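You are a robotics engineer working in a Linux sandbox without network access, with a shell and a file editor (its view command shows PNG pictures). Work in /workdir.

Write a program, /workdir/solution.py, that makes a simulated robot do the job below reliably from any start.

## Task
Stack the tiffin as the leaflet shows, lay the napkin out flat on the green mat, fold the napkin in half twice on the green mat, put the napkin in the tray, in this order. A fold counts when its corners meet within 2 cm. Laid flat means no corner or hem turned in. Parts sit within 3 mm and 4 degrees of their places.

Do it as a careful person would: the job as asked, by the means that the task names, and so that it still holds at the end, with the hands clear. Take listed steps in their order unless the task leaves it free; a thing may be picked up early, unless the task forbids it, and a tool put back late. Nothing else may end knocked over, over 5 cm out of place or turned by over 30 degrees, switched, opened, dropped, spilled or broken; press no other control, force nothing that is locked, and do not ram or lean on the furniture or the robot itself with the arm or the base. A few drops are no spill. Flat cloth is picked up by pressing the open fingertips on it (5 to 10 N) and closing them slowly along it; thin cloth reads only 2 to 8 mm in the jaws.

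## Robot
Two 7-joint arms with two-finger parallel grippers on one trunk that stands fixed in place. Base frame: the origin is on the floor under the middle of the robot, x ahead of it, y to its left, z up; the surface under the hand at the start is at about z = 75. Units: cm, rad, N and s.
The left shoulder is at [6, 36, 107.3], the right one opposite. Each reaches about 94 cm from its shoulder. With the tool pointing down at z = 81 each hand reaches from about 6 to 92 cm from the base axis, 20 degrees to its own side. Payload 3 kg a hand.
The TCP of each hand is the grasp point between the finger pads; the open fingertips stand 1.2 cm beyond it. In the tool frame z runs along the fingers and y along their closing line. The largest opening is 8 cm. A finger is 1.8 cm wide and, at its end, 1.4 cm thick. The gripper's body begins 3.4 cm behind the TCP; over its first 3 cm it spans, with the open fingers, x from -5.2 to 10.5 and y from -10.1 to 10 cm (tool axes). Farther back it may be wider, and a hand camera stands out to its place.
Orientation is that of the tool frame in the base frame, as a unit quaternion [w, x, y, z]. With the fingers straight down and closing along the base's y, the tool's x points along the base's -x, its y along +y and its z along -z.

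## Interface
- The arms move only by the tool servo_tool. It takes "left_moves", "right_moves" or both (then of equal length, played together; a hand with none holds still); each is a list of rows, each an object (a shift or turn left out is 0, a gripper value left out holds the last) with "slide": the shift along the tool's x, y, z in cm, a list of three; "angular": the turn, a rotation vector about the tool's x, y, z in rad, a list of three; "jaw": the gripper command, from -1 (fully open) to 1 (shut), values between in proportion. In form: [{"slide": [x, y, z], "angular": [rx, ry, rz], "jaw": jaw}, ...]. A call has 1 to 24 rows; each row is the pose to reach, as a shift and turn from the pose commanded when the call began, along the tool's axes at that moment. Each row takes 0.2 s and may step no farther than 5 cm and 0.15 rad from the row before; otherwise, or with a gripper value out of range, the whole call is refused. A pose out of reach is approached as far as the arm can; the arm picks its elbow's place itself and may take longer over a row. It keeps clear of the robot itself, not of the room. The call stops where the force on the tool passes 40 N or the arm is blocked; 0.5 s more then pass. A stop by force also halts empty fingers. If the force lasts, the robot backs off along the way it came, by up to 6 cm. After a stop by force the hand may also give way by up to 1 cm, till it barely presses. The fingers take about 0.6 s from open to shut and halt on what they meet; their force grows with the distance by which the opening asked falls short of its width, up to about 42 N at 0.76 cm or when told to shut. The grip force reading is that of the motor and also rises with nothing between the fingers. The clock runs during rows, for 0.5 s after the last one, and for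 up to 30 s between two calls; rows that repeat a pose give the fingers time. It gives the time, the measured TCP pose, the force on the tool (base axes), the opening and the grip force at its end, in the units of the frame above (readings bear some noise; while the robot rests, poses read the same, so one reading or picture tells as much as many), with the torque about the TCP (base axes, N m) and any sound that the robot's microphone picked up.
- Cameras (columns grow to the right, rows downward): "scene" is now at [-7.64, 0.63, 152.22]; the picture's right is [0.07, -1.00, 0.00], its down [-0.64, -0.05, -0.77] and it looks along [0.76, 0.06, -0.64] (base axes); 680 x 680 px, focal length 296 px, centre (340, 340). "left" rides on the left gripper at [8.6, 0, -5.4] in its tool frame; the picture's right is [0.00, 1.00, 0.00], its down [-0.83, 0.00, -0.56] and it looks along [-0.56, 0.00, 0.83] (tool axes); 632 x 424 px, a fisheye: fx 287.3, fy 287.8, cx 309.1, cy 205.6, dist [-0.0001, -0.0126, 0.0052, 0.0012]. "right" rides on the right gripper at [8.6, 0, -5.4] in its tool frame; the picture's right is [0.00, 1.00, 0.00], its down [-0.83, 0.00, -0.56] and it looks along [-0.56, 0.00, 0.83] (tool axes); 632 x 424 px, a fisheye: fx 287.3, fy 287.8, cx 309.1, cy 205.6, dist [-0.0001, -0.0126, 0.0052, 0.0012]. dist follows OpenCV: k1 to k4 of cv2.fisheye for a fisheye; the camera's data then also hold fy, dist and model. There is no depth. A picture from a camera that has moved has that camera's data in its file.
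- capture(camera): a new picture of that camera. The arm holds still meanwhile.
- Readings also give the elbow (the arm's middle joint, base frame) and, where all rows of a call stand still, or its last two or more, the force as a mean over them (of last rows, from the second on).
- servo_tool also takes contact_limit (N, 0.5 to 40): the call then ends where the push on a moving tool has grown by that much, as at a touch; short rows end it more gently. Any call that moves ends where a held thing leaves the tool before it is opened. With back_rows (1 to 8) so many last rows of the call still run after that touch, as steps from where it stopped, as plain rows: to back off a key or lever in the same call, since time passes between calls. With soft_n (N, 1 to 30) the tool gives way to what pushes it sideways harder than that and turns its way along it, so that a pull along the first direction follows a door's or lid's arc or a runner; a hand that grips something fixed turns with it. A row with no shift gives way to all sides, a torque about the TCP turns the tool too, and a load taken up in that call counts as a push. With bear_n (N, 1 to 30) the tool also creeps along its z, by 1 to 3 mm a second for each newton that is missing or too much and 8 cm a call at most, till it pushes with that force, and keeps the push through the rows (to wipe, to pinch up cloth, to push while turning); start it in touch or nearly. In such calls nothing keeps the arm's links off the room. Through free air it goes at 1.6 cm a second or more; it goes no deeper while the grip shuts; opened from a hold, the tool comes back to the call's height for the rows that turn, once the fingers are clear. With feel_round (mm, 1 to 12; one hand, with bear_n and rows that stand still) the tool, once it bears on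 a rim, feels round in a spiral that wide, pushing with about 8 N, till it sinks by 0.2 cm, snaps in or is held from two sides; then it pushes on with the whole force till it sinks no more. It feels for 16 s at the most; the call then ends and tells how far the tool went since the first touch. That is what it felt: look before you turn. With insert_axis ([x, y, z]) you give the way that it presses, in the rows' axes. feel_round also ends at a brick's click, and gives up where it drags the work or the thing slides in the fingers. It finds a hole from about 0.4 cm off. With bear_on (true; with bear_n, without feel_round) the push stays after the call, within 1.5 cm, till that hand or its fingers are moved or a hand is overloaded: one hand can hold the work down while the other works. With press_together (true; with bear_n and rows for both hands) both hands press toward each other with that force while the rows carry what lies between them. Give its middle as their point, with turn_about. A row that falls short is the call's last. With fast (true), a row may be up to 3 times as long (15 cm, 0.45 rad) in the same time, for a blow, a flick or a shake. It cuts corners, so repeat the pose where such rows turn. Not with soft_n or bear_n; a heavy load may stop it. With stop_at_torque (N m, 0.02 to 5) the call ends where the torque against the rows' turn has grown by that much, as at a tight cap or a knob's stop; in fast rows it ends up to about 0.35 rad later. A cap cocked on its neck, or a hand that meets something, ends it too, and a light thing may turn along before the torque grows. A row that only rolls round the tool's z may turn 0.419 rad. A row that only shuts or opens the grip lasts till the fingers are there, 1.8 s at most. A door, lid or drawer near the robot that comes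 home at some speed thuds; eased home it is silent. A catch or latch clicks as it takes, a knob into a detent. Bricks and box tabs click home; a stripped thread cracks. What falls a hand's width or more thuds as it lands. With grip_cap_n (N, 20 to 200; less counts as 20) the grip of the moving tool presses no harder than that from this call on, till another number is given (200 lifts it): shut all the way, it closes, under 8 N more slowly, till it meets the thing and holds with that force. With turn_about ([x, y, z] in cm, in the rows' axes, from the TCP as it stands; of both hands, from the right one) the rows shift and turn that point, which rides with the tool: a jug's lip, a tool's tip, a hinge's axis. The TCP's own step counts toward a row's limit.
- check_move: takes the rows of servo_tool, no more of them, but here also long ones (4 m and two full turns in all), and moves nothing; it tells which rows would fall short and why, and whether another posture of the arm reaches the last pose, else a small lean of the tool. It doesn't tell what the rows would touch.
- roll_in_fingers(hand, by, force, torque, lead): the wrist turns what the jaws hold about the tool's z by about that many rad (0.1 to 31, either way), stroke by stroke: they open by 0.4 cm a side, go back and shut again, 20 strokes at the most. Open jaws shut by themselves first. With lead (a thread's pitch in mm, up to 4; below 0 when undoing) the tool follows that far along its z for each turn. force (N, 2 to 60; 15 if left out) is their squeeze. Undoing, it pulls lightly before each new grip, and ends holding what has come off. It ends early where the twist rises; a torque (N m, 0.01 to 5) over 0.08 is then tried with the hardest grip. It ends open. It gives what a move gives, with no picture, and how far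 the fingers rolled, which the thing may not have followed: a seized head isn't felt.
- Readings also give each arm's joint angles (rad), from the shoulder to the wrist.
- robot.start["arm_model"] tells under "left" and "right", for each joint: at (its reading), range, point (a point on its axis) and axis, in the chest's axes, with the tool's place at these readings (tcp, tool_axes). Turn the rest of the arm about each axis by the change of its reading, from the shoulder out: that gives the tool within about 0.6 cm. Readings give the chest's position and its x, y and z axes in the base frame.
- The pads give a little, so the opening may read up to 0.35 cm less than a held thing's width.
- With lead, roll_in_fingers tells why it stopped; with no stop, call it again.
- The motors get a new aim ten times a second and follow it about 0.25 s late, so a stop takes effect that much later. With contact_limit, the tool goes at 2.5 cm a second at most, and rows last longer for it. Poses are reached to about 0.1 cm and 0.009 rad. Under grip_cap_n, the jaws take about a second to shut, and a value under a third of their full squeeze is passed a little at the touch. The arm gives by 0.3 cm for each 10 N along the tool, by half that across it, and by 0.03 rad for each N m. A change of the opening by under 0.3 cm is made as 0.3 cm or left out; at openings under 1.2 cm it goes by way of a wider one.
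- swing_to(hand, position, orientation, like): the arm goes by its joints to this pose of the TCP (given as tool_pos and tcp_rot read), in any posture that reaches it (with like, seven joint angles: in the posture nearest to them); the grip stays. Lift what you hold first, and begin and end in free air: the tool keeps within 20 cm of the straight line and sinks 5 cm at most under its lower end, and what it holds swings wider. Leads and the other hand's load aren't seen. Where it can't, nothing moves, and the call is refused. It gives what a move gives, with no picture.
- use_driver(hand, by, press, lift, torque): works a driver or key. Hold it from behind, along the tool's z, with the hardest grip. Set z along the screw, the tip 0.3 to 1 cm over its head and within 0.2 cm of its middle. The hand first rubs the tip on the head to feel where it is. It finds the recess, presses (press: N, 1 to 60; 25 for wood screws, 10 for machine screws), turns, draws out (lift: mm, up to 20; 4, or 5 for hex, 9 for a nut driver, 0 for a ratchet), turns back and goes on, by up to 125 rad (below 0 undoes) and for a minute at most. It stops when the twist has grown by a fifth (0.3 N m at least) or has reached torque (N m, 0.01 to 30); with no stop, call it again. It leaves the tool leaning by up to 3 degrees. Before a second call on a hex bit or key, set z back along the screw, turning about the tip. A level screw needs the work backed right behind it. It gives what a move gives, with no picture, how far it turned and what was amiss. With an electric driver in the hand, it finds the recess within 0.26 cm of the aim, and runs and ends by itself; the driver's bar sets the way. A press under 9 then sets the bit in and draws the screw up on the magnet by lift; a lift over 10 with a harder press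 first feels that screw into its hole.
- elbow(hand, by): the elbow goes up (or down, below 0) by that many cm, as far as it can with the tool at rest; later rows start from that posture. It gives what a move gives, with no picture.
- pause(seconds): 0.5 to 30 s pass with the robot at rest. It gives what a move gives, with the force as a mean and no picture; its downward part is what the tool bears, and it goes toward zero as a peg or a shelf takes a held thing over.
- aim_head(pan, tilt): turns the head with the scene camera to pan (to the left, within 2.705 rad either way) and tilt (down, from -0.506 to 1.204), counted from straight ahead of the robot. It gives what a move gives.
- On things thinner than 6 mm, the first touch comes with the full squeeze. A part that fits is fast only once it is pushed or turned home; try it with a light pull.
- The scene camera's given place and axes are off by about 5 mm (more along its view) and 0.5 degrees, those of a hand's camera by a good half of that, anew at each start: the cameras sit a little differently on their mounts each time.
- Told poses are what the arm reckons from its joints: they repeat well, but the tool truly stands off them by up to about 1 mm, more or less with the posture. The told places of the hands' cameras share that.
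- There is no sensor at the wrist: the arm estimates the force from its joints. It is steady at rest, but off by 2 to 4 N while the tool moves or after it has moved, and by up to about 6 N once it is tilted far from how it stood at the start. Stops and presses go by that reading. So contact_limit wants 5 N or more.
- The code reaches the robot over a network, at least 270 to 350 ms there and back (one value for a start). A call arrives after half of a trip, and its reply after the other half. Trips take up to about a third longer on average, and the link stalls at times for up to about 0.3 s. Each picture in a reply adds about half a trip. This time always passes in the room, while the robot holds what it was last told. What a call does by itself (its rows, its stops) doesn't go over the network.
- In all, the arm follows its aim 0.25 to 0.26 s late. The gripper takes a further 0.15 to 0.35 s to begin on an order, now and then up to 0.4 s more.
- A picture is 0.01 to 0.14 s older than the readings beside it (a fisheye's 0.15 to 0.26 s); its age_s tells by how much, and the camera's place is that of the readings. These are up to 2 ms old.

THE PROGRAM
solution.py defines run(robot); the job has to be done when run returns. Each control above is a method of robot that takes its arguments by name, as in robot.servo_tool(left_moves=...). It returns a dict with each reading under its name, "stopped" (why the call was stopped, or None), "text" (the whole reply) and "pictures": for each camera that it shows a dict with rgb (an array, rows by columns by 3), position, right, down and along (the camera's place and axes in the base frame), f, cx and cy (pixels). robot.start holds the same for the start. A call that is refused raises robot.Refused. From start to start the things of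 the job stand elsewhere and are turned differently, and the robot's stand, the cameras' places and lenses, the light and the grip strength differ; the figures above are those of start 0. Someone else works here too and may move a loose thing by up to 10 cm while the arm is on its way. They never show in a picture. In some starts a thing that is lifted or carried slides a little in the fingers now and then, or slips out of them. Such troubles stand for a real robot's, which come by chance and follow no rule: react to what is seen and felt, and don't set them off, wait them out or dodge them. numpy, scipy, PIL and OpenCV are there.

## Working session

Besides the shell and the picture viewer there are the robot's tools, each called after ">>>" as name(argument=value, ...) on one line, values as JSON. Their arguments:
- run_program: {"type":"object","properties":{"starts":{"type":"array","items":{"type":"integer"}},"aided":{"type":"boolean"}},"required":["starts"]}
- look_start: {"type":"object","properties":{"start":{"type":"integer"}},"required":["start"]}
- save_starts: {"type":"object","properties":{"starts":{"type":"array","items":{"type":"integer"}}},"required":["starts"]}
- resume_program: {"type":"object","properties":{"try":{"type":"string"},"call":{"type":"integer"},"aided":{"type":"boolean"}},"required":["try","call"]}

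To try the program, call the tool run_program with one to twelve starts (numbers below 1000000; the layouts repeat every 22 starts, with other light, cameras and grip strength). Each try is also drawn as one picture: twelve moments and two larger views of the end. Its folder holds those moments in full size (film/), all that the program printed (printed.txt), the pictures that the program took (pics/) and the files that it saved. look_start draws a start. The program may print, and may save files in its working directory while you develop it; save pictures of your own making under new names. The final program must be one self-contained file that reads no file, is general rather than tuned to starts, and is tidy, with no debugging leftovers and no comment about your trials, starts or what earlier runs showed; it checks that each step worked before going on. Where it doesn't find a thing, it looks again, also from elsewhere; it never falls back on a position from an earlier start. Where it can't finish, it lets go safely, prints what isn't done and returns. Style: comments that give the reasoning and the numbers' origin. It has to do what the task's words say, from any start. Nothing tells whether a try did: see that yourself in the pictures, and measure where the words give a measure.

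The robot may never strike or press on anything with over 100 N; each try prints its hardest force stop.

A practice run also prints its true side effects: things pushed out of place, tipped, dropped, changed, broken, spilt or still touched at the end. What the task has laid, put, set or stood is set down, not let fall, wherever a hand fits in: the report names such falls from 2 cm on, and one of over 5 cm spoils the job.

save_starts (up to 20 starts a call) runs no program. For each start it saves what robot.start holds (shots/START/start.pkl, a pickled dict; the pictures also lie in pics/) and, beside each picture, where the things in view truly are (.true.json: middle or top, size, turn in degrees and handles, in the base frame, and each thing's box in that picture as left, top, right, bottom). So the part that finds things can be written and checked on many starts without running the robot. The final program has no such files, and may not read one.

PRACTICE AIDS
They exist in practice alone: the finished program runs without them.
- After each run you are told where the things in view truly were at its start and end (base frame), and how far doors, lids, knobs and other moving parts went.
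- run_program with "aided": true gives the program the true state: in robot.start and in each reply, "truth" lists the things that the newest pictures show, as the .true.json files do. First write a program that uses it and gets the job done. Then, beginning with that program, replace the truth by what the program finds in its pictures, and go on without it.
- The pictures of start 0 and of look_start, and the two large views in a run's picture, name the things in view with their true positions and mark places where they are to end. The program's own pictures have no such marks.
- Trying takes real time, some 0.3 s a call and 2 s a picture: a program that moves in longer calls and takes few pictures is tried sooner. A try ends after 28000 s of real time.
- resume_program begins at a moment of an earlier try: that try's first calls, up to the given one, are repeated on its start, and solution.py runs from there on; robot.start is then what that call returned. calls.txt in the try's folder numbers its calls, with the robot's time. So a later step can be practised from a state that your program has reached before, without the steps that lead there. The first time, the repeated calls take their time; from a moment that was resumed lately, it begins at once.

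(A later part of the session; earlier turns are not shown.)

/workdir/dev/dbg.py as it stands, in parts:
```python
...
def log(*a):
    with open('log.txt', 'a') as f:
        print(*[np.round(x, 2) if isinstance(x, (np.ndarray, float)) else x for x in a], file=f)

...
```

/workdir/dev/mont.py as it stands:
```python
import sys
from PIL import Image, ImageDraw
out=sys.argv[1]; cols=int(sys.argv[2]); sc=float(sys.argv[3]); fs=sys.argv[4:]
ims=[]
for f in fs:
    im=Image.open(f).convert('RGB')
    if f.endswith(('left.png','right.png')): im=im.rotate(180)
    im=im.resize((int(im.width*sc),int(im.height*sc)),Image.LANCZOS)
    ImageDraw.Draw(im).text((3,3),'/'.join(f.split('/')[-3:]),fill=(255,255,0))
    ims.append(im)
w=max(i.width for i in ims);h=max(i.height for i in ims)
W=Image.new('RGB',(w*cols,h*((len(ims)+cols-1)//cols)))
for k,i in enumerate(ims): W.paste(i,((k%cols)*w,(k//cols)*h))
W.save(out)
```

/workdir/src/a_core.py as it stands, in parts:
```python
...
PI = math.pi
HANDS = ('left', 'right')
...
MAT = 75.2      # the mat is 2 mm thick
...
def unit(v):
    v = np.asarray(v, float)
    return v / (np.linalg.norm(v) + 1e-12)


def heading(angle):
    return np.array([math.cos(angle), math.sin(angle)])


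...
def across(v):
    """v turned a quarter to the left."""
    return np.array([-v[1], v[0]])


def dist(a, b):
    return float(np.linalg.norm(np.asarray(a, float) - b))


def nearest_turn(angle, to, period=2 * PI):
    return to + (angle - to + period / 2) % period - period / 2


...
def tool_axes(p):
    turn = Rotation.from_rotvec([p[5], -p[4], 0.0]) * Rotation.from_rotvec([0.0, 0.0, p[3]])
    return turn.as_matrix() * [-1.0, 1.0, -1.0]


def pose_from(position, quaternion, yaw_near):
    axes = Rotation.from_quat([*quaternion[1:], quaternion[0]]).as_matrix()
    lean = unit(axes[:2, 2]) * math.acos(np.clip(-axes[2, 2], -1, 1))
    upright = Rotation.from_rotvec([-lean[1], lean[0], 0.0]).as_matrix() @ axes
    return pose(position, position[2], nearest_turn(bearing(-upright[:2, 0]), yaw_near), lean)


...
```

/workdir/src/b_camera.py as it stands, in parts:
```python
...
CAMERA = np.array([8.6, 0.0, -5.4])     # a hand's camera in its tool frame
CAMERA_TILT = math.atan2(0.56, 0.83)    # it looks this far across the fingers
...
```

```bash
cd /workdir; ls -d runs/039*; cut -c1-150 runs/039_start19/log.txt; grep -h '!!' runs/039*/log.txt | cut -c1-200; python3 dev/mont.py v/a.png 4 0.76 $(ls runs/039_start19/pics/*t.png | tail -9) $(ls runs/039_start1/pics/*t.png | tail -9 | head -7)
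```

```text
runs/039_start0
runs/039_start1
runs/039_start10
runs/039_start12
runs/039_start13
runs/039_start16
runs/039_start19
runs/039_start21
runs/039_start3
runs/039_start5
runs/039_start6
runs/039_start7
v left t 4.3 [ 58.71  10.53 106.94  -0.45  -0.06   0.03] F [0.2, 0.5, 0.3] w 7.99 q7 0.17 
v right t 4.3 [ 37.94 -55.03 104.02   0.     0.     0.  ] F [1.8, 0.4, -0.5] w 7.99 q7 -0.26 
v left t 7.2 [66.01 23.49 98.55 -1.12 -0.06  0.11] F [0.6, 0.3, 0.5] w 7.99 q7 -0.56 
v left t 12.2 [65.81 21.58 98.52  0.88 -0.09 -0.1 ] F [-0.3, -0.9, 1.0] w 7.99 q7 1.21 
v left t 15.6 [ 66.41  55.   100.13   1.51  -0.01  -0.18] F [1.4, -1.0, 0.6] w 7.99 q7 1.19 
v left t 19.9 [63.49 48.18 94.57  0.21 -0.42 -0.09] F [0.9, 0.1, 1.0] w 7.99 q7 0.19 
v left t 25.1 [ 38.04  57.97 103.95   0.     0.     0.01] F [0.5, 0.3, 0.1] w 7.99 q7 -0.77 
v right t 25.1 [ 67.59  11.86 102.74   1.67  -0.01   0.13] F [-0.2, -1.0, 0.1] w 7.99 q7 -1.09 
v right t 28.8 [ 58.27  18.35 106.07   0.47   0.04   0.02] F [1.7, -0.8, 0.7] w 7.99 q7 0.27 
v right t 32.9 [ 69.16 -10.23 100.2   -0.82  -0.12   0.13] F [-0.3, 0.3, -0.1] w 7.99 q7 0.94 
v right t 36.7 [ 80.46 -14.31  93.86   0.28   0.04   0.02] F [0.4, -0.2, 1.6] w 7.99 q7 -0.13 
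```

View /workdir/v/a.png

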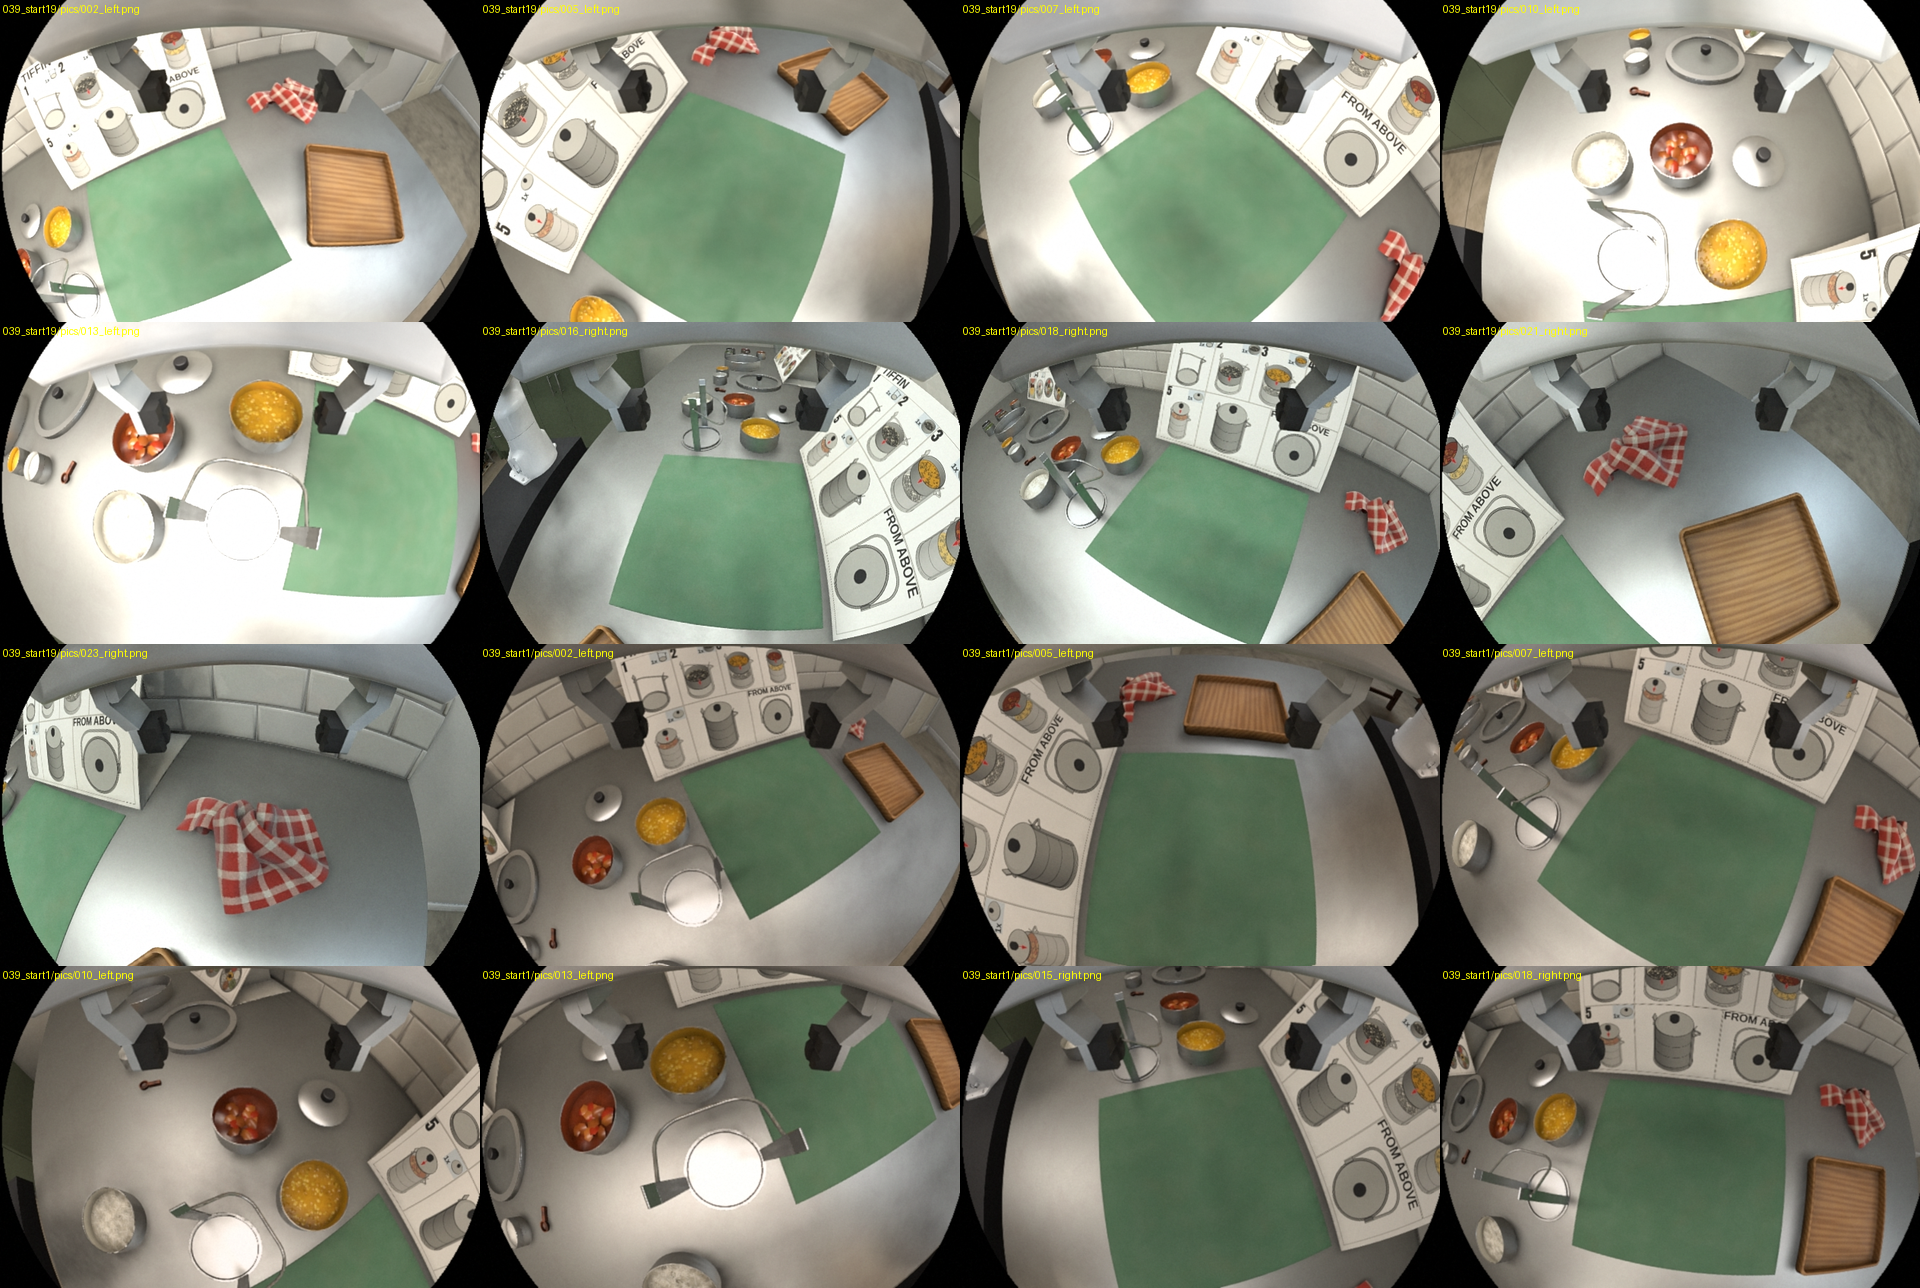

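```bash
cd /workdir && cat >> src/b_camera.py <<'EOF'


class Plan:
    """A grid over a part of the table: rows run along x, columns along y."""

    def __init__(self, centre, half, cell):
        self.cell = cell
        self.origin = np.asarray(centre, float)[:2] - half
        x, y = (np.arange(0, 2 * h + cell, cell) for h in np.broadcast_to(half, 2))
        self.xy = self.origin + np.stack(np.meshgrid(x, y, indexing='ij'), -1)

    def at(self, z):
        return lifted(self.xy, z)

    def outline(self, mask):
        """The border of the largest patch in a mask, anticlockwise, and its area."""
        borders = cv2.findContours(mask.astype(np.uint8), cv2.RETR_EXTERNAL, cv2.CHAIN_APPROX_NONE)[0]
        if not borders:
            return np.zeros((0, 2)), 0.0
        border = max(borders, key=cv2.contourArea)
        return self.origin + border[:, 0, ::-1] * self.cell, cv2.contourArea(border) * self.cell ** 2

    def read(self, layer, xy):
        return lookup(layer.astype(np.float32), ((np.asarray(xy) - self.origin) / self.cell)[..., ::-1])


def lifted(xy, z):
    xy = np.asarray(xy, float)
    return np.concatenate([xy, np.broadcast_to(z, xy.shape[:-1])[..., None]], -1)


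def lookup(image, uv):
    """The image between its pixels; 0 outside it."""
    flat = np.asarray(uv, np.float32).reshape(-1, 2)
    # OpenCV takes maps of under 32768 rows only.
    rows = np.vstack([flat, np.zeros((-len(flat) % 256, 2), np.float32)]).reshape(-1, 256, 2)
    values = cv2.remap(image, rows, None, cv2.INTER_LINEAR).reshape(-1, *image.shape[2:])
    return values[:len(flat)].reshape(np.shape(uv)[:-1] + image.shape[2:])


def box_points(x, y, z, count=(3, 3, 3)):
    return np.array(list(itertools.product(*(np.linspace(*span, n) for span, n in zip((x, y, z), count)))))


def finger_boxes(opening):
    """Points of the two fingertips and of the knuckles behind them, in the tool frame."""
    y = opening / 2
    return [box_points(*box) * [1, side, 1] for side in (1, -1)
            for box in (((-1, 1), (y, y + 1.6), (-1.2, 1.3)), ((-1.3, 1.3), (y, y + 3.6), (-3.4, -0.9)))]


class Picture:
    """A picture from a hand's camera; `mount` is that camera's shift and turn from its told place."""

    def __init__(self, data, hand_pose, opening, mount):
        self.data, self.hand_pose = data, hand_pose
        self.rgb = np.asarray(data['rgb'], np.float32)
        self.tensors = {}
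        self.set_mount(mount)
        # Usable: inside the lens's circle, and neither behind the fingers nor behind the gripper's body.
        free = np.zeros(self.rgb.shape[:2], np.uint8)
        cv2.circle(free, (int(data['cx']), int(data['cy'])), int(1.05 * data['f']), 1, -1)
        body = box_points((-3, 3), (-10, 10), (-5.5, -3.4), (3, 9, 2))
        for part in finger_boxes(opening) + [body]:
            pixels = self.project(hand_pose[:3] + part @ tool_axes(hand_pose).T)
            cv2.fillConvexPoly(free, cv2.convexHull(pixels.astype(np.int32)), 0)
        self.free = cv2.erode(free, np.ones((13, 13), np.uint8), borderValue=1).astype(np.float32)

    def set_mount(self, mount):
        told = np.array([self.data[k] for k in ('right', 'down', 'along')], float).T
        self.position = self.data['position'] + told @ mount[:3]
        self.axes = told @ Rotation.from_rotvec(mount[3:]).as_matrix()

    def project(self, points):
        local = (points - self.position) @ self.axes
        radius = np.hypot(local[..., 0], local[..., 1]) + 1e-9
        angle = np.arctan2(radius, local[..., 2])
        bent = angle * (1 + sum(k * angle ** (2 * i + 2) for i, k in enumerate(self.data['dist'])))
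        return (local[..., :2] * (bent / radius)[..., None] * [self.data['f'], self.data['fy']]
                + [self.data['cx'], self.data['cy']])

    def on_level(self, uv, z):
        """Where the rays through these pixels meet the height z."""
        flat = (uv - [self.data['cx'], self.data['cy']]) / [self.data['f'], self.data['fy']]
        bent = angle = np.linalg.norm(flat, axis=-1, keepdims=True) + 1e-9
        for _ in range(5):
            angle = bent / (1 + sum(k * angle ** (2 * i + 2) for i, k in enumerate(self.data['dist'])))
        rays = np.concatenate([flat * np.sin(angle) / bent, np.cos(angle)], -1) @ self.axes.T
        return self.position[:2] + rays[..., :2] * (z - self.position[2]) / rays[..., 2:]

    def colours(self, points):
        return lookup(self.rgb, self.project(points))

    def sees(self, points):
        return lookup(self.free, self.project(points)) > 0.99

    def edge_fit(self, points, ahead, blur):
        """How well the picture's edges run along a curve (-1 to 1 at each point), and where it is seen.

        `ahead` are points a little farther along the curve. Strong edges count little more than faint
        ones, for steel shows against the steel table as anything from black to pure glare.
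        """
        if blur not in self.tensors:
            smooth = cv2.GaussianBlur(self.rgb, (0, 0), 0.8)
            gx, gy = (cv2.Sobel(smooth, cv2.CV_32F, *order) / 8 for order in ((1, 0), (0, 1)))
            tensor = np.dstack([(gx * gx).mean(-1), (gx * gy).mean(-1), (gy * gy).mean(-1)])
            trace = tensor[..., 0] + tensor[..., 2]
            level = cv2.GaussianBlur(trace, (0, 0), 3.0 + blur) + trace + 4.0    # 4: the grain, squared
            self.tensors[blur] = cv2.GaussianBlur(tensor / level[..., None], (0, 0), blur)
        uv = self.project(points)
        way = self.project(ahead) - uv
        tx, ty = np.moveaxis(way / (np.linalg.norm(way, axis=-1, keepdims=True) + 1e-9), -1, 0)
        xx, xy, yy = np.moveaxis(lookup(self.tensors[blur], uv), -1, 0)
        return (xx - yy) * (ty * ty - tx * tx) - 4 * xy * tx * ty, lookup(self.free, uv) > 0.99


def greenness(rgb):
    return (rgb[..., 1] - np.maximum(rgb[..., 0], rgb[..., 2])) / (rgb[..., 1] + 10)


def rough_mat(picture):
    """The mat as (x, y, turn, length, width), or None."""
    plan = Plan((65, 0), (35, 70), 0.4)
    green = (greenness(picture.colours(plan.at(MAT))) > 0.1) & picture.sees(plan.at(MAT))
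    border, area = plan.outline(ndimage.binary_opening(green, iterations=2))
    if area < 600:      # it has to take a napkin of 750 square cm
        return None
    centre, turn, size = bounding_box(border)
    return np.r_[centre, turn, size]


def bounding_box(points):
    """Centre, turn (within 45 degrees of the base's axes) and size of the smallest box round the points."""
    turn = nearest_turn(math.radians(cv2.minAreaRect(points.astype(np.float32))[2]), 0, PI / 2)
    axes = np.array([heading(turn), across(heading(turn))])
    low, high = (points @ axes.T).min(0), (points @ axes.T).max(0)
    return (low + high) / 2 @ axes, turn, high - low


def mat_edge_pixels(picture, mat):
    """For each of the mat's four sides, the pixels where its green gives way to the table."""
    found = []
    steps = np.linspace(-1.2, 1.2, 49)
    for side in range(4):
        out = heading(mat[2] + side * PI / 2)
        spots = mat[:2] + out * mat[3 + side % 2] / 2 \
            + np.linspace(-0.46, 0.46, 40)[:, None] * across(out) * mat[4 - side % 2]
        lines = lifted(spots[:, None] + steps[:, None] * out, MAT)
        pixels = []
        for spot, rgb, seen in zip(spots, picture.colours(lines), picture.sees(lines).all(1)):
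            green = greenness(rgb)
            edge = np.argmax(green < green[:6].mean() / 2)
            if seen and green[:6].min() > 0.08 and 6 <= edge <= 42:
                # The colour is half way between the two sides' at the edge itself.
                inner, outer = rgb[edge - 6], rgb[edge + 6]
                share = np.clip((rgb[edge - 6:edge + 7] - outer) @ unit(inner - outer) / dist(inner, outer), 0, 1)
                pixels.append(picture.project(lifted(spot + out * (steps[edge - 6] + 0.05 * (share.sum() - 0.5)), MAT)))
        found.append(np.reshape(pixels, (-1, 2)))
    return found


def calibrate(views, mat):
    """Fits the mat and the two cameras' mounts to the mat's edges in {hand: [picture, ...]}.

    Returns the mat, {hand: mount} and the share of the edge points that fit within 1.5 mm.
    """
    mount_error = np.repeat([0.3, 0.006], 3)    # given with the task

    def set_mounts(values):
        mounts = dict(zip(HANDS, values[5:].reshape(2, 6) * mount_error))
        for hand in views:
            for picture in views[hand]:
                picture.set_mount(mounts[hand])
        return mounts

    def misfit(values):
        set_mounts(values)
        errors = [(picture.on_level(pixels, MAT) - values[:2]) @ heading(values[2] + side * PI / 2)
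                  - values[3 + side % 2] / 2 for picture, sides in edges for side, pixels in enumerate(sides)]
        return np.concatenate(errors + [0.08 * values[5:]])

    values = np.r_[mat, np.zeros(12)]
    for scale in (0.3, 0.08, 0.05):
        edges = [(picture, mat_edge_pixels(picture, values[:5])) for hand in views for picture in views[hand]]
        values = optimize.least_squares(misfit, values, loss='soft_l1', f_scale=scale).x
    errors = misfit(values)[:-12]
    return values[:5], set_mounts(values), np.sum(np.abs(errors) < 0.15) / max(len(errors), 300)


def ring_fit(pictures, centres, radius, blur, normal=(0.0, 0.0, 1.0)):
    """Mean edge fit of a circle round each of the centres; what no picture shows counts as no edge."""
    u = unit(np.cross([0.0, 1.0, 0.0], normal))
    v = np.cross(unit(normal), u)
    angles = np.linspace(0, 2 * PI, 48, endpoint=False)[:, None]
    ring, ahead = (np.asarray(centres)[..., None, :] + radius * (np.cos(a) * u + np.sin(a) * v)
                   for a in (angles, angles + 0.02))
    fits, seen = np.array([picture.edge_fit(ring, ahead, blur) for picture in pictures]).swapaxes(0, 1)
    return (fits * seen).sum((0, -1)) / np.maximum(seen.sum((0, -1)), 0.7 * len(angles) * math.sqrt(len(pictures)))
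EOF
cat > dev/off.py <<'EOF'
"""offline helpers: load the program's parts and saved pictures"""
import glob, json, sys, os
_src = ''.join(open(f).read() for f in sorted(glob.glob('/workdir/src/*.py')))
exec(compile(_src, 'src', 'exec'))
np.set_printoptions(suppress=True, linewidth=200, precision=2)
def load(path, opening=8.0, mount=np.zeros(6)):
    path = path.replace('.png', '')
    d = json.load(open(path + '.json'))
    for k in ('position', 'right', 'down', 'along', 'dist'): d[k] = np.array(d[k], float)
    d['rgb'] = cv2.imread(path + '.png')[:, :, ::-1].copy()
    C = np.array([d['right'], d['down'], d['along']]).T
    c, s = math.cos(CAMERA_TILT), math.sin(CAMERA_TILT)
    L = np.array([[0, 1, 0], [-c, 0, -s], [-s, 0, c]]).T
    R = C @ L.T
    q = Rotation.from_matrix(R).as_quat()
    p = pose_from(d['position'] - R @ CAMERA, [q[3], *q[:3]], 0)
    P = Picture(d, p, opening, mount); P.path = path
    return P
def things(start):
    o = {}
    for f in ('scene', 'left', 'right'):
        for t in json.load(open(f'/workdir/shots/{start % 22}/pics/000_{f}.true.json'))['things']:
            o[t['name']] = np.array(t.get('centre', t.get('top')), float)
    return o
def pics(run, hand=None):
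    return [f for f in sorted(glob.glob(f'/workdir/runs/{run}/pics/*_{hand or "*t"}.png')) if not os.path.basename(f).startswith('000')]
def sheet(out, ims, cols):
    h = max(i.shape[0] for i in ims); w = max(i.shape[1] for i in ims)
    W = np.zeros((h * ((len(ims) + cols - 1) // cols), w * cols, 3), np.uint8)
    for k, i in enumerate(ims): W[k // cols * h:k // cols * h + i.shape[0], k % cols * w:k % cols * w + i.shape[1]] = np.clip(i, 0, 255)
    cv2.imwrite(out, W[:, :, ::-1])
EOF
cat > dev/t1.py <<'EOF'
exec(open('/workdir/dev/off.py').read())
import time, pickle
out = {}
for s in [0, 1, 3, 5, 6, 7, 10, 12, 13, 16, 19, 21]:
    L = [load(f) for f in pics(f'039_start{s}', 'left')]; R = [load(f) for f in pics(f'039_start{s}', 'right')]
    t = time.time(); m = rough_mat(L[0])
    mat, mounts, q = calibrate({'left': L[:3], 'right': R[:2]}, m)
    print(s, m, mat, 'q %.2f' % q, mounts['left'] * np.repeat([1, 57.3], 3), mounts['right'] * np.repeat([1, 57.3], 3), '%.1fs' % (time.time() - t))
    out[s] = mat, mounts
pickle.dump(out, open('/workdir/dev/cal039.pkl', 'wb'))
sheet('/workdir/v/a.png', [(p.rgb * (0.4 + 0.6 * p.free[..., None]))[::-1, ::-1] for p in L[:2] + R[:1] + [load('/workdir/runs/004_start0/pics/014_left.png', 0.2)]], 2)
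EOF
python3 dev/t1.py
```

```text
0 [66.8  2.8  0.  32.  34.4] [66.67  2.63 -0.   32.35 34.82] q 1.00 [-0.09  0.14 -0.26  0.08 -0.02  0.28] [ 0.21  0.2  -0.29 -0.17 -0.38  0.15] 0.6s
1 [66.6 -7.4  0.  32.4 34.8] [66.72 -7.5   0.   32.52 35.01] q 1.00 [ 0.16 -0.02  0.39 -0.1  -0.32  0.05] [-0.15  0.17  0.48 -0.09  0.17  0.16] 0.5s
3 [66.2  2.4  0.  32.4 35.2] [66.53  2.48  0.   32.44 34.92] q 1.00 [-0.21  0.3   0.32  0.14  0.45  0.  ] [ 0.04  0.13 -0.54 -0.09 -0.11  0.15] 0.6s
5 [66.6  2.   0.  32.4 35.2] [66.77  2.55  0.   32.76 34.99] q 1.00 [ 0.28  0.1   0.07  0.22  0.29 -0.31] [-0.08  0.34 -0.29 -0.08  0.05 -0.2 ] 0.6s
6 [66.4 12.8  0.  32.8 35.2] [66.54 12.51 -0.01 32.54 35.02] q 0.96 [ 0.2   0.18  0.66 -0.01 -0.37  0.34] [ 0.27  0.02 -0.14  0.33 -0.39  0.64] 0.5s
7 [66.  12.4  0.  32.  34.4] [66.54 12.55  0.01 32.41 34.84] q 0.95 [ 0.04  0.18  0.02 -0.43  0.46 -0.58] [ 0.26  0.19 -0.18  0.27  0.59 -0.56] 0.6s
10 [67.   1.8  0.  32.4 34.8] [66.64  2.4  -0.   32.34 34.84] q 0.97 [0.12 0.18 0.01 0.65 0.36 0.09] [ 0.2   0.39 -0.13  0.05 -0.33 -0.  ] 0.5s
12 [66.2 12.8  0.  31.6 34.4] [66.5  12.57  0.   32.46 34.94] q 1.00 [ 0.04  0.17 -0.27 -0.32 -0.02 -0.28] [-0.32  0.27 -0.06  0.09  0.5  -0.22] 0.6s
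13 [67.2  2.6  0.  32.  34.8] [66.72  2.46 -0.01 32.85 35.21] q 0.92 [ 0.02  0.34 -0.49  0.71 -0.63  0.08] [-0.14  0.81  0.22  0.48 -0.19  0.39] 0.6s
16 [66.6 12.8  0.  31.6 34.4] [66.53 12.5  -0.   32.37 34.86] q 1.00 [ 0.15 -0.09 -0.49 -0.35 -0.59  0.16] [-0.13  0.27  0.1  -0.34  0.39  0.35] 0.5s
19 [66.8 22.4  0.  32.  34.4] [66.57 22.49  0.   32.45 34.93] q 0.95 [-0.04  0.2  -0.68  0.18 -0.25 -0.16] [-0.24  0.16 -0.48  0.18  0.26 -0.11] 0.5s
21 [66.8  2.2  0.  32.  34.8] [66.61  2.62 -0.   32.67 35.09] q 0.88 [ 0.46  0.32 -0.46  0.56 -0.18  0.02] [ 0.23  0.43 -0.11  0.14  0.14 -0.34] 0.6s
```

View /workdir/v/a.png

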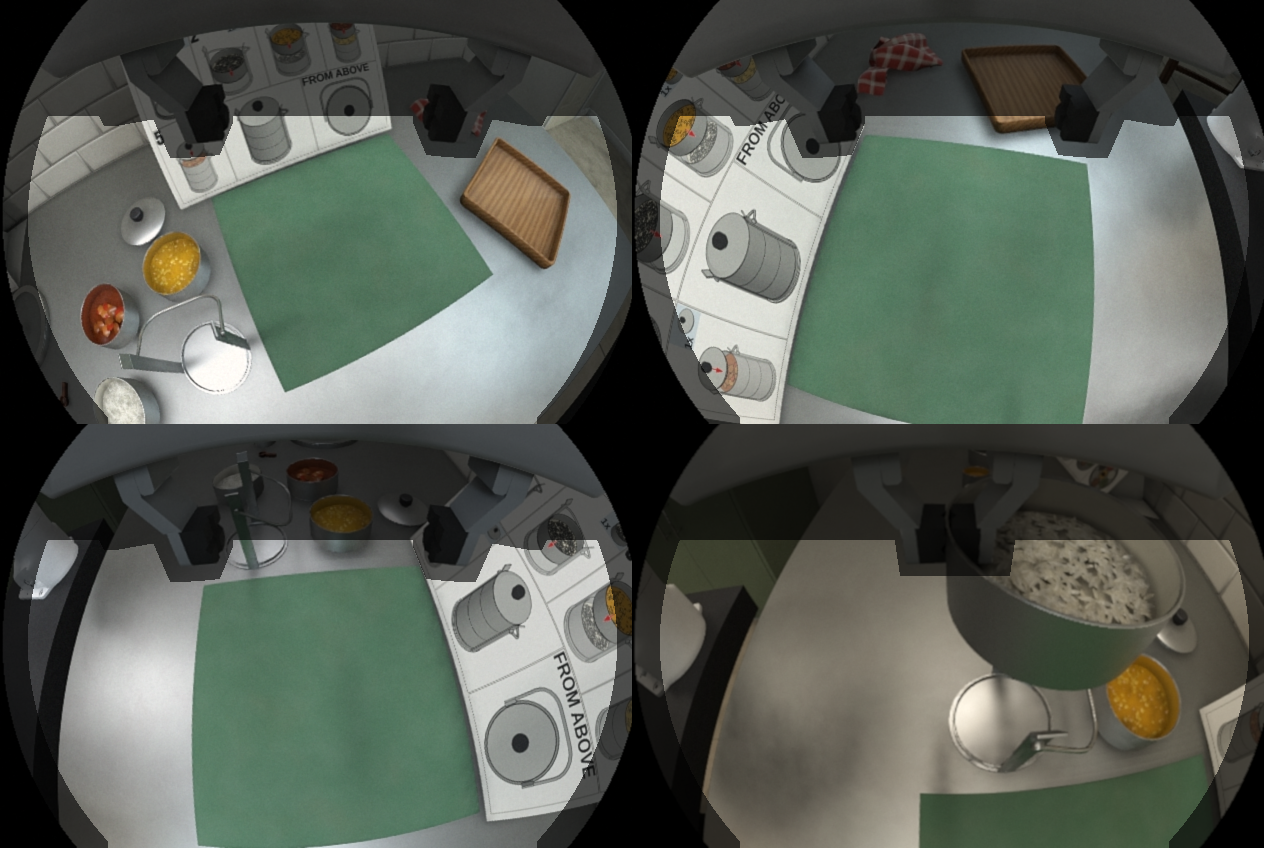

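```bash
cd /workdir && python3 - <<'EOF'
import re
s=open('src/b_camera.py').read()
s=s.replace("""        body = box_points((-3, 3), (-10, 10), (-5.5, -3.4), (3, 9, 2))
        for part in finger_boxes(opening) + [body]:""","""        body = [box_points((-3, 3), (y, y + 2), (-7, -3.4)) for y in range(-10, 10, 2)]
        for part in finger_boxes(opening) + body:""")
open('src/b_camera.py','w').write(s)
EOF
cat > dev/t2.py <<'EOF'
exec(open('/workdir/dev/off.py').read())
import pickle
C = pickle.load(open('/workdir/dev/cal039.pkl', 'rb'))
for s in [0, 5, 6, 13, 19, 21]:
    mat, mounts = C[s]
    V = {'left': [load(f, 8, mounts['left']) for f in pics(f'039_start{s}', 'left')][:3], 'right': [load(f, 8, mounts['right']) for f in pics(f'039_start{s}', 'right')][:2]}
    E = [(h, p, mat_edge_pixels(p, mat), dict(p.data)) for h in V for p in V[h]]
    def mis(v, lens, show=False):
        o = []
        for h, p, sides, d0 in E:
            i = HANDS.index(h); p.set_mount(v[5 + 6 * i:11 + 6 * i] * np.repeat([0.3, 0.006], 3))
            l = v[17 + 4 * i:21 + 4 * i] * lens
            p.data['f'] = d0['f'] * (1 + l[0] * .01); p.data['fy'] = d0['fy'] * (1 + l[0] * .01); p.data['cx'] = d0['cx'] + l[1]; p.data['cy'] = d0['cy'] + l[2]; p.data['dist'] = d0['dist'] + [l[3] * .01, 0, 0, 0]
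            e = [(p.on_level(px, MAT) - v[:2]) @ heading(v[2] + k * PI / 2) - v[3 + k % 2] / 2 for k, px in enumerate(sides)]
            if show: print('     ', h, [(len(x), round(float(np.mean(x)), 2), round(float(np.std(x)), 2)) for x in e if len(x)])
            o += e
        return np.concatenate(o + [0.08 * v[5:17], 0.02 * v[17:]])
    for lens in (np.zeros(4), np.array([1, 0, 0, 0]), np.ones(4)):
        r = optimize.least_squares(mis, np.r_[mat, np.zeros(20)], args=(lens,), loss='soft_l1', f_scale=0.05)
        print(s, r.x[:5], 'rms %.3f' % np.std(r.fun), r.x[5:17], r.x[17:])
        if not lens.any() and s in (13,21): mis(r.x, lens, True)
    print('   ', [(p.data['f'], E[i][3]['f'], E[i][3]['cx']) for i, (h, p, _, _) in enumerate(E)][::3], open(f'/workdir/runs/039_start{s}/log.txt').readline()[:80])
EOF
python3 dev/t2.py; python3 -c "
import pickle
for s in (0,5,6,13,19,21):
    S=pickle.load(open(f'/workdir/shots/{s}/start.pkl','rb')); print(s,S['chest position'],S['chest axes'])"
```

```text
0 [66.67  2.63 -0.   32.35 34.83] rms 0.033 [-0.31  0.45 -0.88  0.22 -0.05  0.8   0.71  0.65 -0.98 -0.49 -1.11  0.4 ] [0. 0. 0. 0. 0. 0. 0. 0.]
0 [66.67  2.63 -0.   32.32 34.79] rms 0.033 [-0.25  0.38 -1.15  0.14 -0.15  0.85  0.73  0.62 -1.06 -0.5  -1.15  0.46] [0.28 0.   0.   0.   0.14 0.   0.   0.  ]
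0 [66.67  2.62 -0.   32.25 34.71] rms 0.032 [-0.21  0.28 -1.03 -0.12 -0.56  0.97  0.97  0.48 -0.93 -0.48 -0.53  0.6 ] [ 0.52 -0.55  0.22 -0.42  0.29  1.58 -0.26 -0.15]
    [(np.float64(288.8016226858712), 287.3, 309.1), (np.float64(288.1472148926821), 287.3, 309.1)] v left t 3.3 [ 58.76  10.5  106.99  -0.45  -0.06   0.03] F [0.6, 0.2, -1.0] w 8.
5 [66.77  2.55  0.   32.76 34.99] rms 0.032 [ 0.91  0.32  0.23  0.64  0.85 -0.89 -0.26  1.12 -0.98 -0.26  0.13 -0.57] [0. 0. 0. 0. 0. 0. 0. 0.]
5 [66.77  2.54  0.   32.72 34.94] rms 0.031 [ 0.98  0.23 -0.11  0.53  0.73 -0.82 -0.24  1.09 -1.03 -0.28  0.09 -0.5 ] [0.36 0.   0.   0.   0.15 0.   0.   0.  ]
5 [66.77  2.54  0.   32.57 34.78] rms 0.029 [ 1.09 -0.12 -0.1   0.6   0.11 -0.46  0.31  0.73 -0.91 -0.04  1.47 -0.12] [ 0.98 -0.66 -0.86 -0.74  0.53  3.59 -0.96 -0.31]
    [(np.float64(290.12574433821493), 287.3, 309.1), (np.float64(288.8346306158918), 287.3, 309.1)] v left t 3.1 [ 58.75  10.48 106.98  -0.45  -0.06   0.04] F [-2.3, 0.0, -1.3] w 8
6 [66.54 12.51 -0.01 32.53 35.01] rms 0.061 [ 0.65  0.61  2.23  0.01 -1.1   1.13  0.95  0.05 -0.43  0.96 -1.18  1.97] [0. 0. 0. 0. 0. 0. 0. 0.]
6 [66.54 12.52 -0.01 32.43 34.88] rms 0.060 [ 0.41  0.49  1.72 -0.09 -0.66  0.68  0.85 -0.08 -1.3   0.84 -0.94  1.49] [0.68 0.   0.   0.   0.91 0.   0.   0.  ]
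6 [66.54 12.51 -0.01 32.46 34.91] rms 0.059 [ 0.27  0.5   1.36  0.28 -1.43  1.04  1.22  0.17 -0.84  0.11 -0.5   1.85] [ 0.66 -1.43 -0.49  0.6   0.63  1.6   1.66 -0.4 ]
    [(np.float64(289.20976635040205), 287.3, 309.1), (np.float64(289.1169672763722), 287.3, 309.1)] v left t 3.3 [ 58.76  10.45 107.03  -0.45  -0.06   0.03] F [0.9, 2.0, 0.0] w 8.0
13 [66.72  2.45 -0.01 32.86 35.23] rms 0.081 [ 0.07  1.12 -1.7   2.07 -1.84  0.2  -0.37  2.68  0.66  1.37 -0.67  1.  ] [0. 0. 0. 0. 0. 0. 0. 0.]
      left [(40, 0.04, 0.05), (40, -0.01, 0.02), (40, 0.01, 0.01), (40, 0.02, 0.06)]
      left [(34, -0.0, 0.13), (14, 0.01, 0.02), (39, -0.06, 0.06), (33, -0.08, 0.03)]
      left [(40, 0.05, 0.15), (40, 0.01, 0.06), (26, -0.0, 0.02), (32, 0.02, 0.02)]
      right [(34, -0.05, 0.1), (37, 0.04, 0.05), (38, 0.01, 0.02), (11, -0.07, 0.02)]
      right [(40, -0.05, 0.16), (40, -0.02, 0.03), (34, 0.01, 0.02), (40, 0.03, 0.03)]
13 [66.71  2.45 -0.01 32.64 34.98] rms 0.079 [ 0.33  0.68 -2.99  1.57 -2.26  0.53 -0.38  2.4  -0.59  1.2  -0.73  1.4 ] [1.53 0.   0.   0.   1.46 0.   0.   0.  ]
13 [66.71  2.45 -0.01 32.95 35.33] rms 0.077 [ 0.38  1.88 -3.35 -1.21 -0.3  -0.47 -0.77  2.42 -0.83  1.5  -1.26  0.42] [ 0.5   3.05  7.1   1.3   0.81 -2.05 -0.86 -0.04]
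    [(np.float64(288.7250071959637), 287.3, 309.1), (np.float64(289.6194977086536), 287.3, 309.1)] v left t 3.9 [ 58.82  10.52 107.01  -0.45  -0.07   0.03] F [-0.2, 1.2, -0.8] w 8
19 [66.57 22.48  0.   32.46 34.93] rms 0.066 [-0.14  0.65 -2.29  0.51 -0.74 -0.46 -0.8   0.57 -1.61  0.55  0.73 -0.34] [0. 0. 0. 0. 0. 0. 0. 0.]
19 [66.58 22.48  0.   32.45 34.93] rms 0.065 [-0.14  0.68 -2.28  0.54 -0.75 -0.43 -0.93  0.64 -3.35  0.54  0.84 -0.28] [0.01 0.   0.   0.   1.27 0.   0.   0.  ]
19 [66.58 22.48 -0.   32.46 34.93] rms 0.063 [ 0.05  0.8  -2.    0.59 -0.2  -0.32 -1.41  0.82 -3.73 -0.01 -1.02 -0.21] [-0.24  1.35  0.17  0.07  1.47 -4.06  1.26  0.13]
    [(np.float64(286.6142125284749), 287.3, 309.1), (np.float64(291.52853420181475), 287.3, 309.1)] v left t 4.3 [ 58.71  10.53 106.94  -0.45  -0.06   0.03] F [0.2, 0.5, 0.3] w 7.9
21 [66.62  2.62 -0.   32.69 35.11] rms 0.096 [ 1.61  1.2  -1.56  1.8  -0.61  0.07  0.88  1.46 -0.44  0.45  0.29 -1.02] [0. 0. 0. 0. 0. 0. 0. 0.]
      left [(40, -0.01, 0.18), (40, 0.0, 0.02), (40, 0.01, 0.01), (40, 0.01, 0.04)]
      left [(34, 0.07, 0.18), (12, 0.01, 0.01), (39, -0.04, 0.04), (34, -0.05, 0.05)]
      left [(40, 0.09, 0.14), (39, -0.01, 0.02), (26, -0.0, 0.01), (32, 0.01, 0.02)]
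      right [(35, -0.04, 0.12), (35, 0.05, 0.09), (40, 0.01, 0.02), (13, -0.14, 0.02)]
      right [(40, -0.08, 0.14), (37, -0.02, 0.04), (36, 0.01, 0.01), (40, 0.04, 0.03)]
21 [66.61  2.61 -0.   32.55 34.94] rms 0.095 [ 1.78  0.88 -2.51  1.44 -0.94  0.35  0.79  1.14 -2.59  0.17  0.29 -0.67] [1.07 0.   0.   0.   1.89 0.   0.   0.  ]
21 [66.61  2.61 -0.   32.65 35.04] rms 0.094 [ 1.9   1.31 -2.7   0.45  0.13  0.01  0.44  0.56 -3.07  0.06 -0.34 -1.06] [ 0.81  1.93  2.55  0.5   2.27 -1.92 -1.27 -1.07]
    [(np.float64(289.6363272182624), 287.3, 309.1), (np.float64(293.82251799729386), 287.3, 309.1)] v left t 2.9 [ 58.74  10.49 107.01  -0.45  -0.06   0.03] F [0.0, 0.1, -0.5] w 8.
0 [0.01, 0.01, 107.31] [[1.0, 0.0004, 0.0], [-0.0004, 1.0, 0.0], [0.0, 0.0, 1.0]]
5 [-0.01, -0.0, 107.31] [[1.0, 0.0004, 0.0], [-0.0004, 1.0, 0.0], [0.0, 0.0, 1.0]]
6 [0.01, -0.01, 107.31] [[1.0, 0.0004, 0.0], [-0.0004, 1.0, 0.0], [0.0, 0.0, 1.0]]
13 [0.01, -0.01, 107.3] [[1.0, 0.0, 0.0], [0.0, 1.0, 0.0], [0.0, 0.0, 1.0]]
19 [0.01, 0.01, 107.31] [[1.0, 0.0004, 0.0], [-0.0004, 1.0, 0.0], [0.0, 0.0, 1.0]]
21 [0.01, 0.0, 107.3] [[1.0, 0.0004, 0.0], [-0.0004, 1.0, 0.0], [0.0, 0.0, 1.0]]
```

```bash
cd /workdir && python3 - <<'EOF'
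s=open('src/b_camera.py').read()
a=s.index("            green = greenness(rgb)\n"); b=s.index("        found.append(np.reshape(pixels")
s=s[:a]+"""            green = rgb[:, 1] - (rgb[:, 0] + rgb[:, 2]) / 2     # near 0 on any grey, be it glare or shadow
            edge = np.argmax(green < green[:6].mean() / 2)
            if seen and greenness(rgb[:6]).min() > 0.08 and 6 <= edge <= 42 and green[edge - 6] > green[edge + 6] + 8:
                share = (green[edge - 6:edge + 7] - green[edge + 6]) / (green[edge - 6] - green[edge + 6])
                offset = steps[edge - 6] + 0.05 * (np.clip(share, 0, 1).sum() - 0.5)
                pixels.append(picture.project(lifted(spot + out * offset, MAT)))
"""+s[b:]
open('src/b_camera.py','w').write(s)
EOF
python3 dev/t1.py; python3 dev/t2.py | grep -v float64 | cut -c1-200 | tail -16
```

```text
0 [66.8  2.8  0.  32.  34.4] [66.66  2.63 -0.   32.29 34.79] q 0.99 [-0.15  0.13 -0.19  0.14  0.09  0.17] [ 0.26  0.23 -0.23 -0.09 -0.41  0.02] 0.5s
1 [66.6 -7.4  0.  32.4 34.8] [66.72 -7.49  0.   32.44 34.93] q 0.99 [ 0.17  0.01  0.45 -0.01 -0.31 -0.  ] [-0.16  0.23  0.57  0.03  0.2   0.12] 0.5s
3 [66.2  2.4  0.  32.4 35.2] [66.49  2.47  0.   32.33 34.83] q 1.00 [-0.27  0.2   0.37  0.02  0.51  0.02] [ 0.12  0.13 -0.44 -0.01 -0.21  0.14] 0.5s
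5 [66.6  2.   0.  32.4 35.2] [66.59  2.53  0.   32.46 35.01] q 1.00 [ 0.3   0.13  0.06  0.3   0.25 -0.28] [ 0.03  0.37 -0.31 -0.01 -0.1  -0.23] 0.5s
6 [66.4 12.8  0.  32.8 35.2] [66.53 12.53 -0.01 32.43 34.95] q 1.00 [ 0.08  0.19  0.73  0.06 -0.28  0.58] [ 0.27 -0.09 -0.08  0.22 -0.43  0.86] 0.5s
7 [66.  12.4  0.  32.  34.4] [66.51 12.56  0.01 32.3  34.82] q 1.00 [-0.09  0.19  0.09 -0.35  0.55 -0.17] [ 0.26  0.01 -0.13  0.08  0.48 -0.18] 0.5s
10 [67.   1.8  0.  32.4 34.8] [66.62  2.41 -0.   32.27 34.8 ] q 0.98 [0.06 0.09 0.05 0.56 0.44 0.04] [ 0.17  0.34 -0.1  -0.   -0.29 -0.01] 0.5s
12 [66.2 12.8  0.  31.6 34.4] [66.47 12.58  0.   32.34 34.85] q 1.00 [-0.    0.12 -0.19 -0.35  0.03 -0.25] [-0.19  0.18  0.02  0.    0.33 -0.26] 0.5s
13 [67.2  2.6  0.  32.  34.8] [66.64  2.45 -0.   32.45 34.99] q 1.00 [-0.36 -0.2  -0.32  0.01 -0.09 -0.14] [-0.21  0.5   0.43  0.11 -0.05  0.17] 0.5s
16 [66.6 12.8  0.  31.6 34.4] [66.52 12.51 -0.   32.35 34.85] q 1.00 [ 0.14 -0.11 -0.48 -0.35 -0.59  0.21] [-0.12  0.33  0.12 -0.22  0.38  0.4 ] 0.5s
19 [66.8 22.4  0.  32.  34.4] [66.56 22.49  0.   32.41 34.92] q 1.00 [-0.06  0.15 -0.67  0.15 -0.24 -0.12] [-0.2   0.05 -0.5   0.04  0.16 -0.09] 0.5s
21 [66.8  2.2  0.  32.  34.8] [66.56  2.61  0.   32.34 34.88] q 1.00 [ 0.15 -0.01 -0.28  0.15  0.24 -0.04] [ 0.13  0.11  0.03 -0.23  0.29 -0.38] 0.5s
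      left [(40, 0.02, 0.03), (40, -0.02, 0.02), (26, -0.01, 0.02), (32, 0.01, 0.01)]
      right [(36, -0.0, 0.03), (38, 0.05, 0.03), (40, 0.01, 0.02), (11, -0.09, 0.02)]
      right [(40, -0.04, 0.03), (40, -0.02, 0.03), (34, 0.02, 0.02), (40, 0.01, 0.03)]
13 [66.64  2.45 -0.   32.37 34.89] rms 0.035 [-1.04 -0.86 -1.74 -0.21 -0.51 -0.25 -0.68  1.52  0.67  0.23 -0.22  0.69] [0.72 0.   0.   0.   0.76 0.   0.   0.  ]
13 [66.64  2.45 -0.   32.3  34.82] rms 0.033 [-0.87 -0.93 -1.71 -0.36 -0.08 -0.2  -0.71  0.37  0.35  1.46  0.06  0.74] [ 0.96  1.08  0.1  -0.27  1.41  0.46 -4.51 -1.  ]
19 [66.56 22.49  0.   32.42 34.93] rms 0.034 [-0.21  0.53 -2.26  0.45 -0.69 -0.36 -0.66  0.15 -1.67  0.11  0.47 -0.26] [0. 0. 0. 0. 0. 0. 0. 0.]
19 [66.56 22.49  0.   32.42 34.93] rms 0.034 [-0.3   0.55 -2.44  0.47 -0.58 -0.36 -0.74  0.19 -2.61  0.1   0.55 -0.26] [0.15 0.   0.   0.   0.67 0.   0.   0.  ]
19 [66.56 22.49  0.   32.42 34.94] rms 0.033 [-0.17  0.12 -2.73  0.78 -0.03 -0.74 -1.15  0.05 -2.57  0.42 -0.03 -0.53] [ 0.56  1.04 -1.59 -0.65  0.64 -1.85 -0.82 -0.05]
21 [66.56  2.61  0.   32.34 34.89] rms 0.042 [ 0.5  -0.05 -0.95  0.43  0.71 -0.13  0.4   0.4   0.09 -0.66  0.88 -1.12] [0. 0. 0. 0. 0. 0. 0. 0.]
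      left [(40, -0.01, 0.05), (40, 0.01, 0.03), (40, 0.0, 0.02), (40, -0.0, 0.03)]
      left [(36, 0.04, 0.03), (12, -0.01, 0.03), (39, -0.01, 0.02), (35, -0.0, 0.04)]
      left [(40, 0.02, 0.04), (40, -0.03, 0.03), (26, -0.02, 0.02), (32, 0.0, 0.02)]
      right [(37, -0.01, 0.02), (36, 0.06, 0.04), (40, 0.0, 0.02), (13, -0.12, 0.02)]
      right [(40, -0.04, 0.03), (40, -0.02, 0.04), (36, 0.02, 0.02), (40, 0.02, 0.03)]
21 [66.56  2.61  0.   32.28 34.81] rms 0.042 [ 0.58 -0.17 -1.27  0.3   0.57 -0.03  0.32  0.24 -1.16 -0.8   0.93 -0.99] [0.4  0.   0.   0.   1.07 0.   0.   0.  ]
21 [66.57  2.61  0.   32.13 34.64] rms 0.039 [ 0.72 -0.56 -1.19  0.72  0.48  0.29  0.08 -0.83 -1.49 -0.08  0.25 -0.74] [ 1.01  0.28 -1.54 -0.73  2.02 -1.48 -3.39 -1.12]
```

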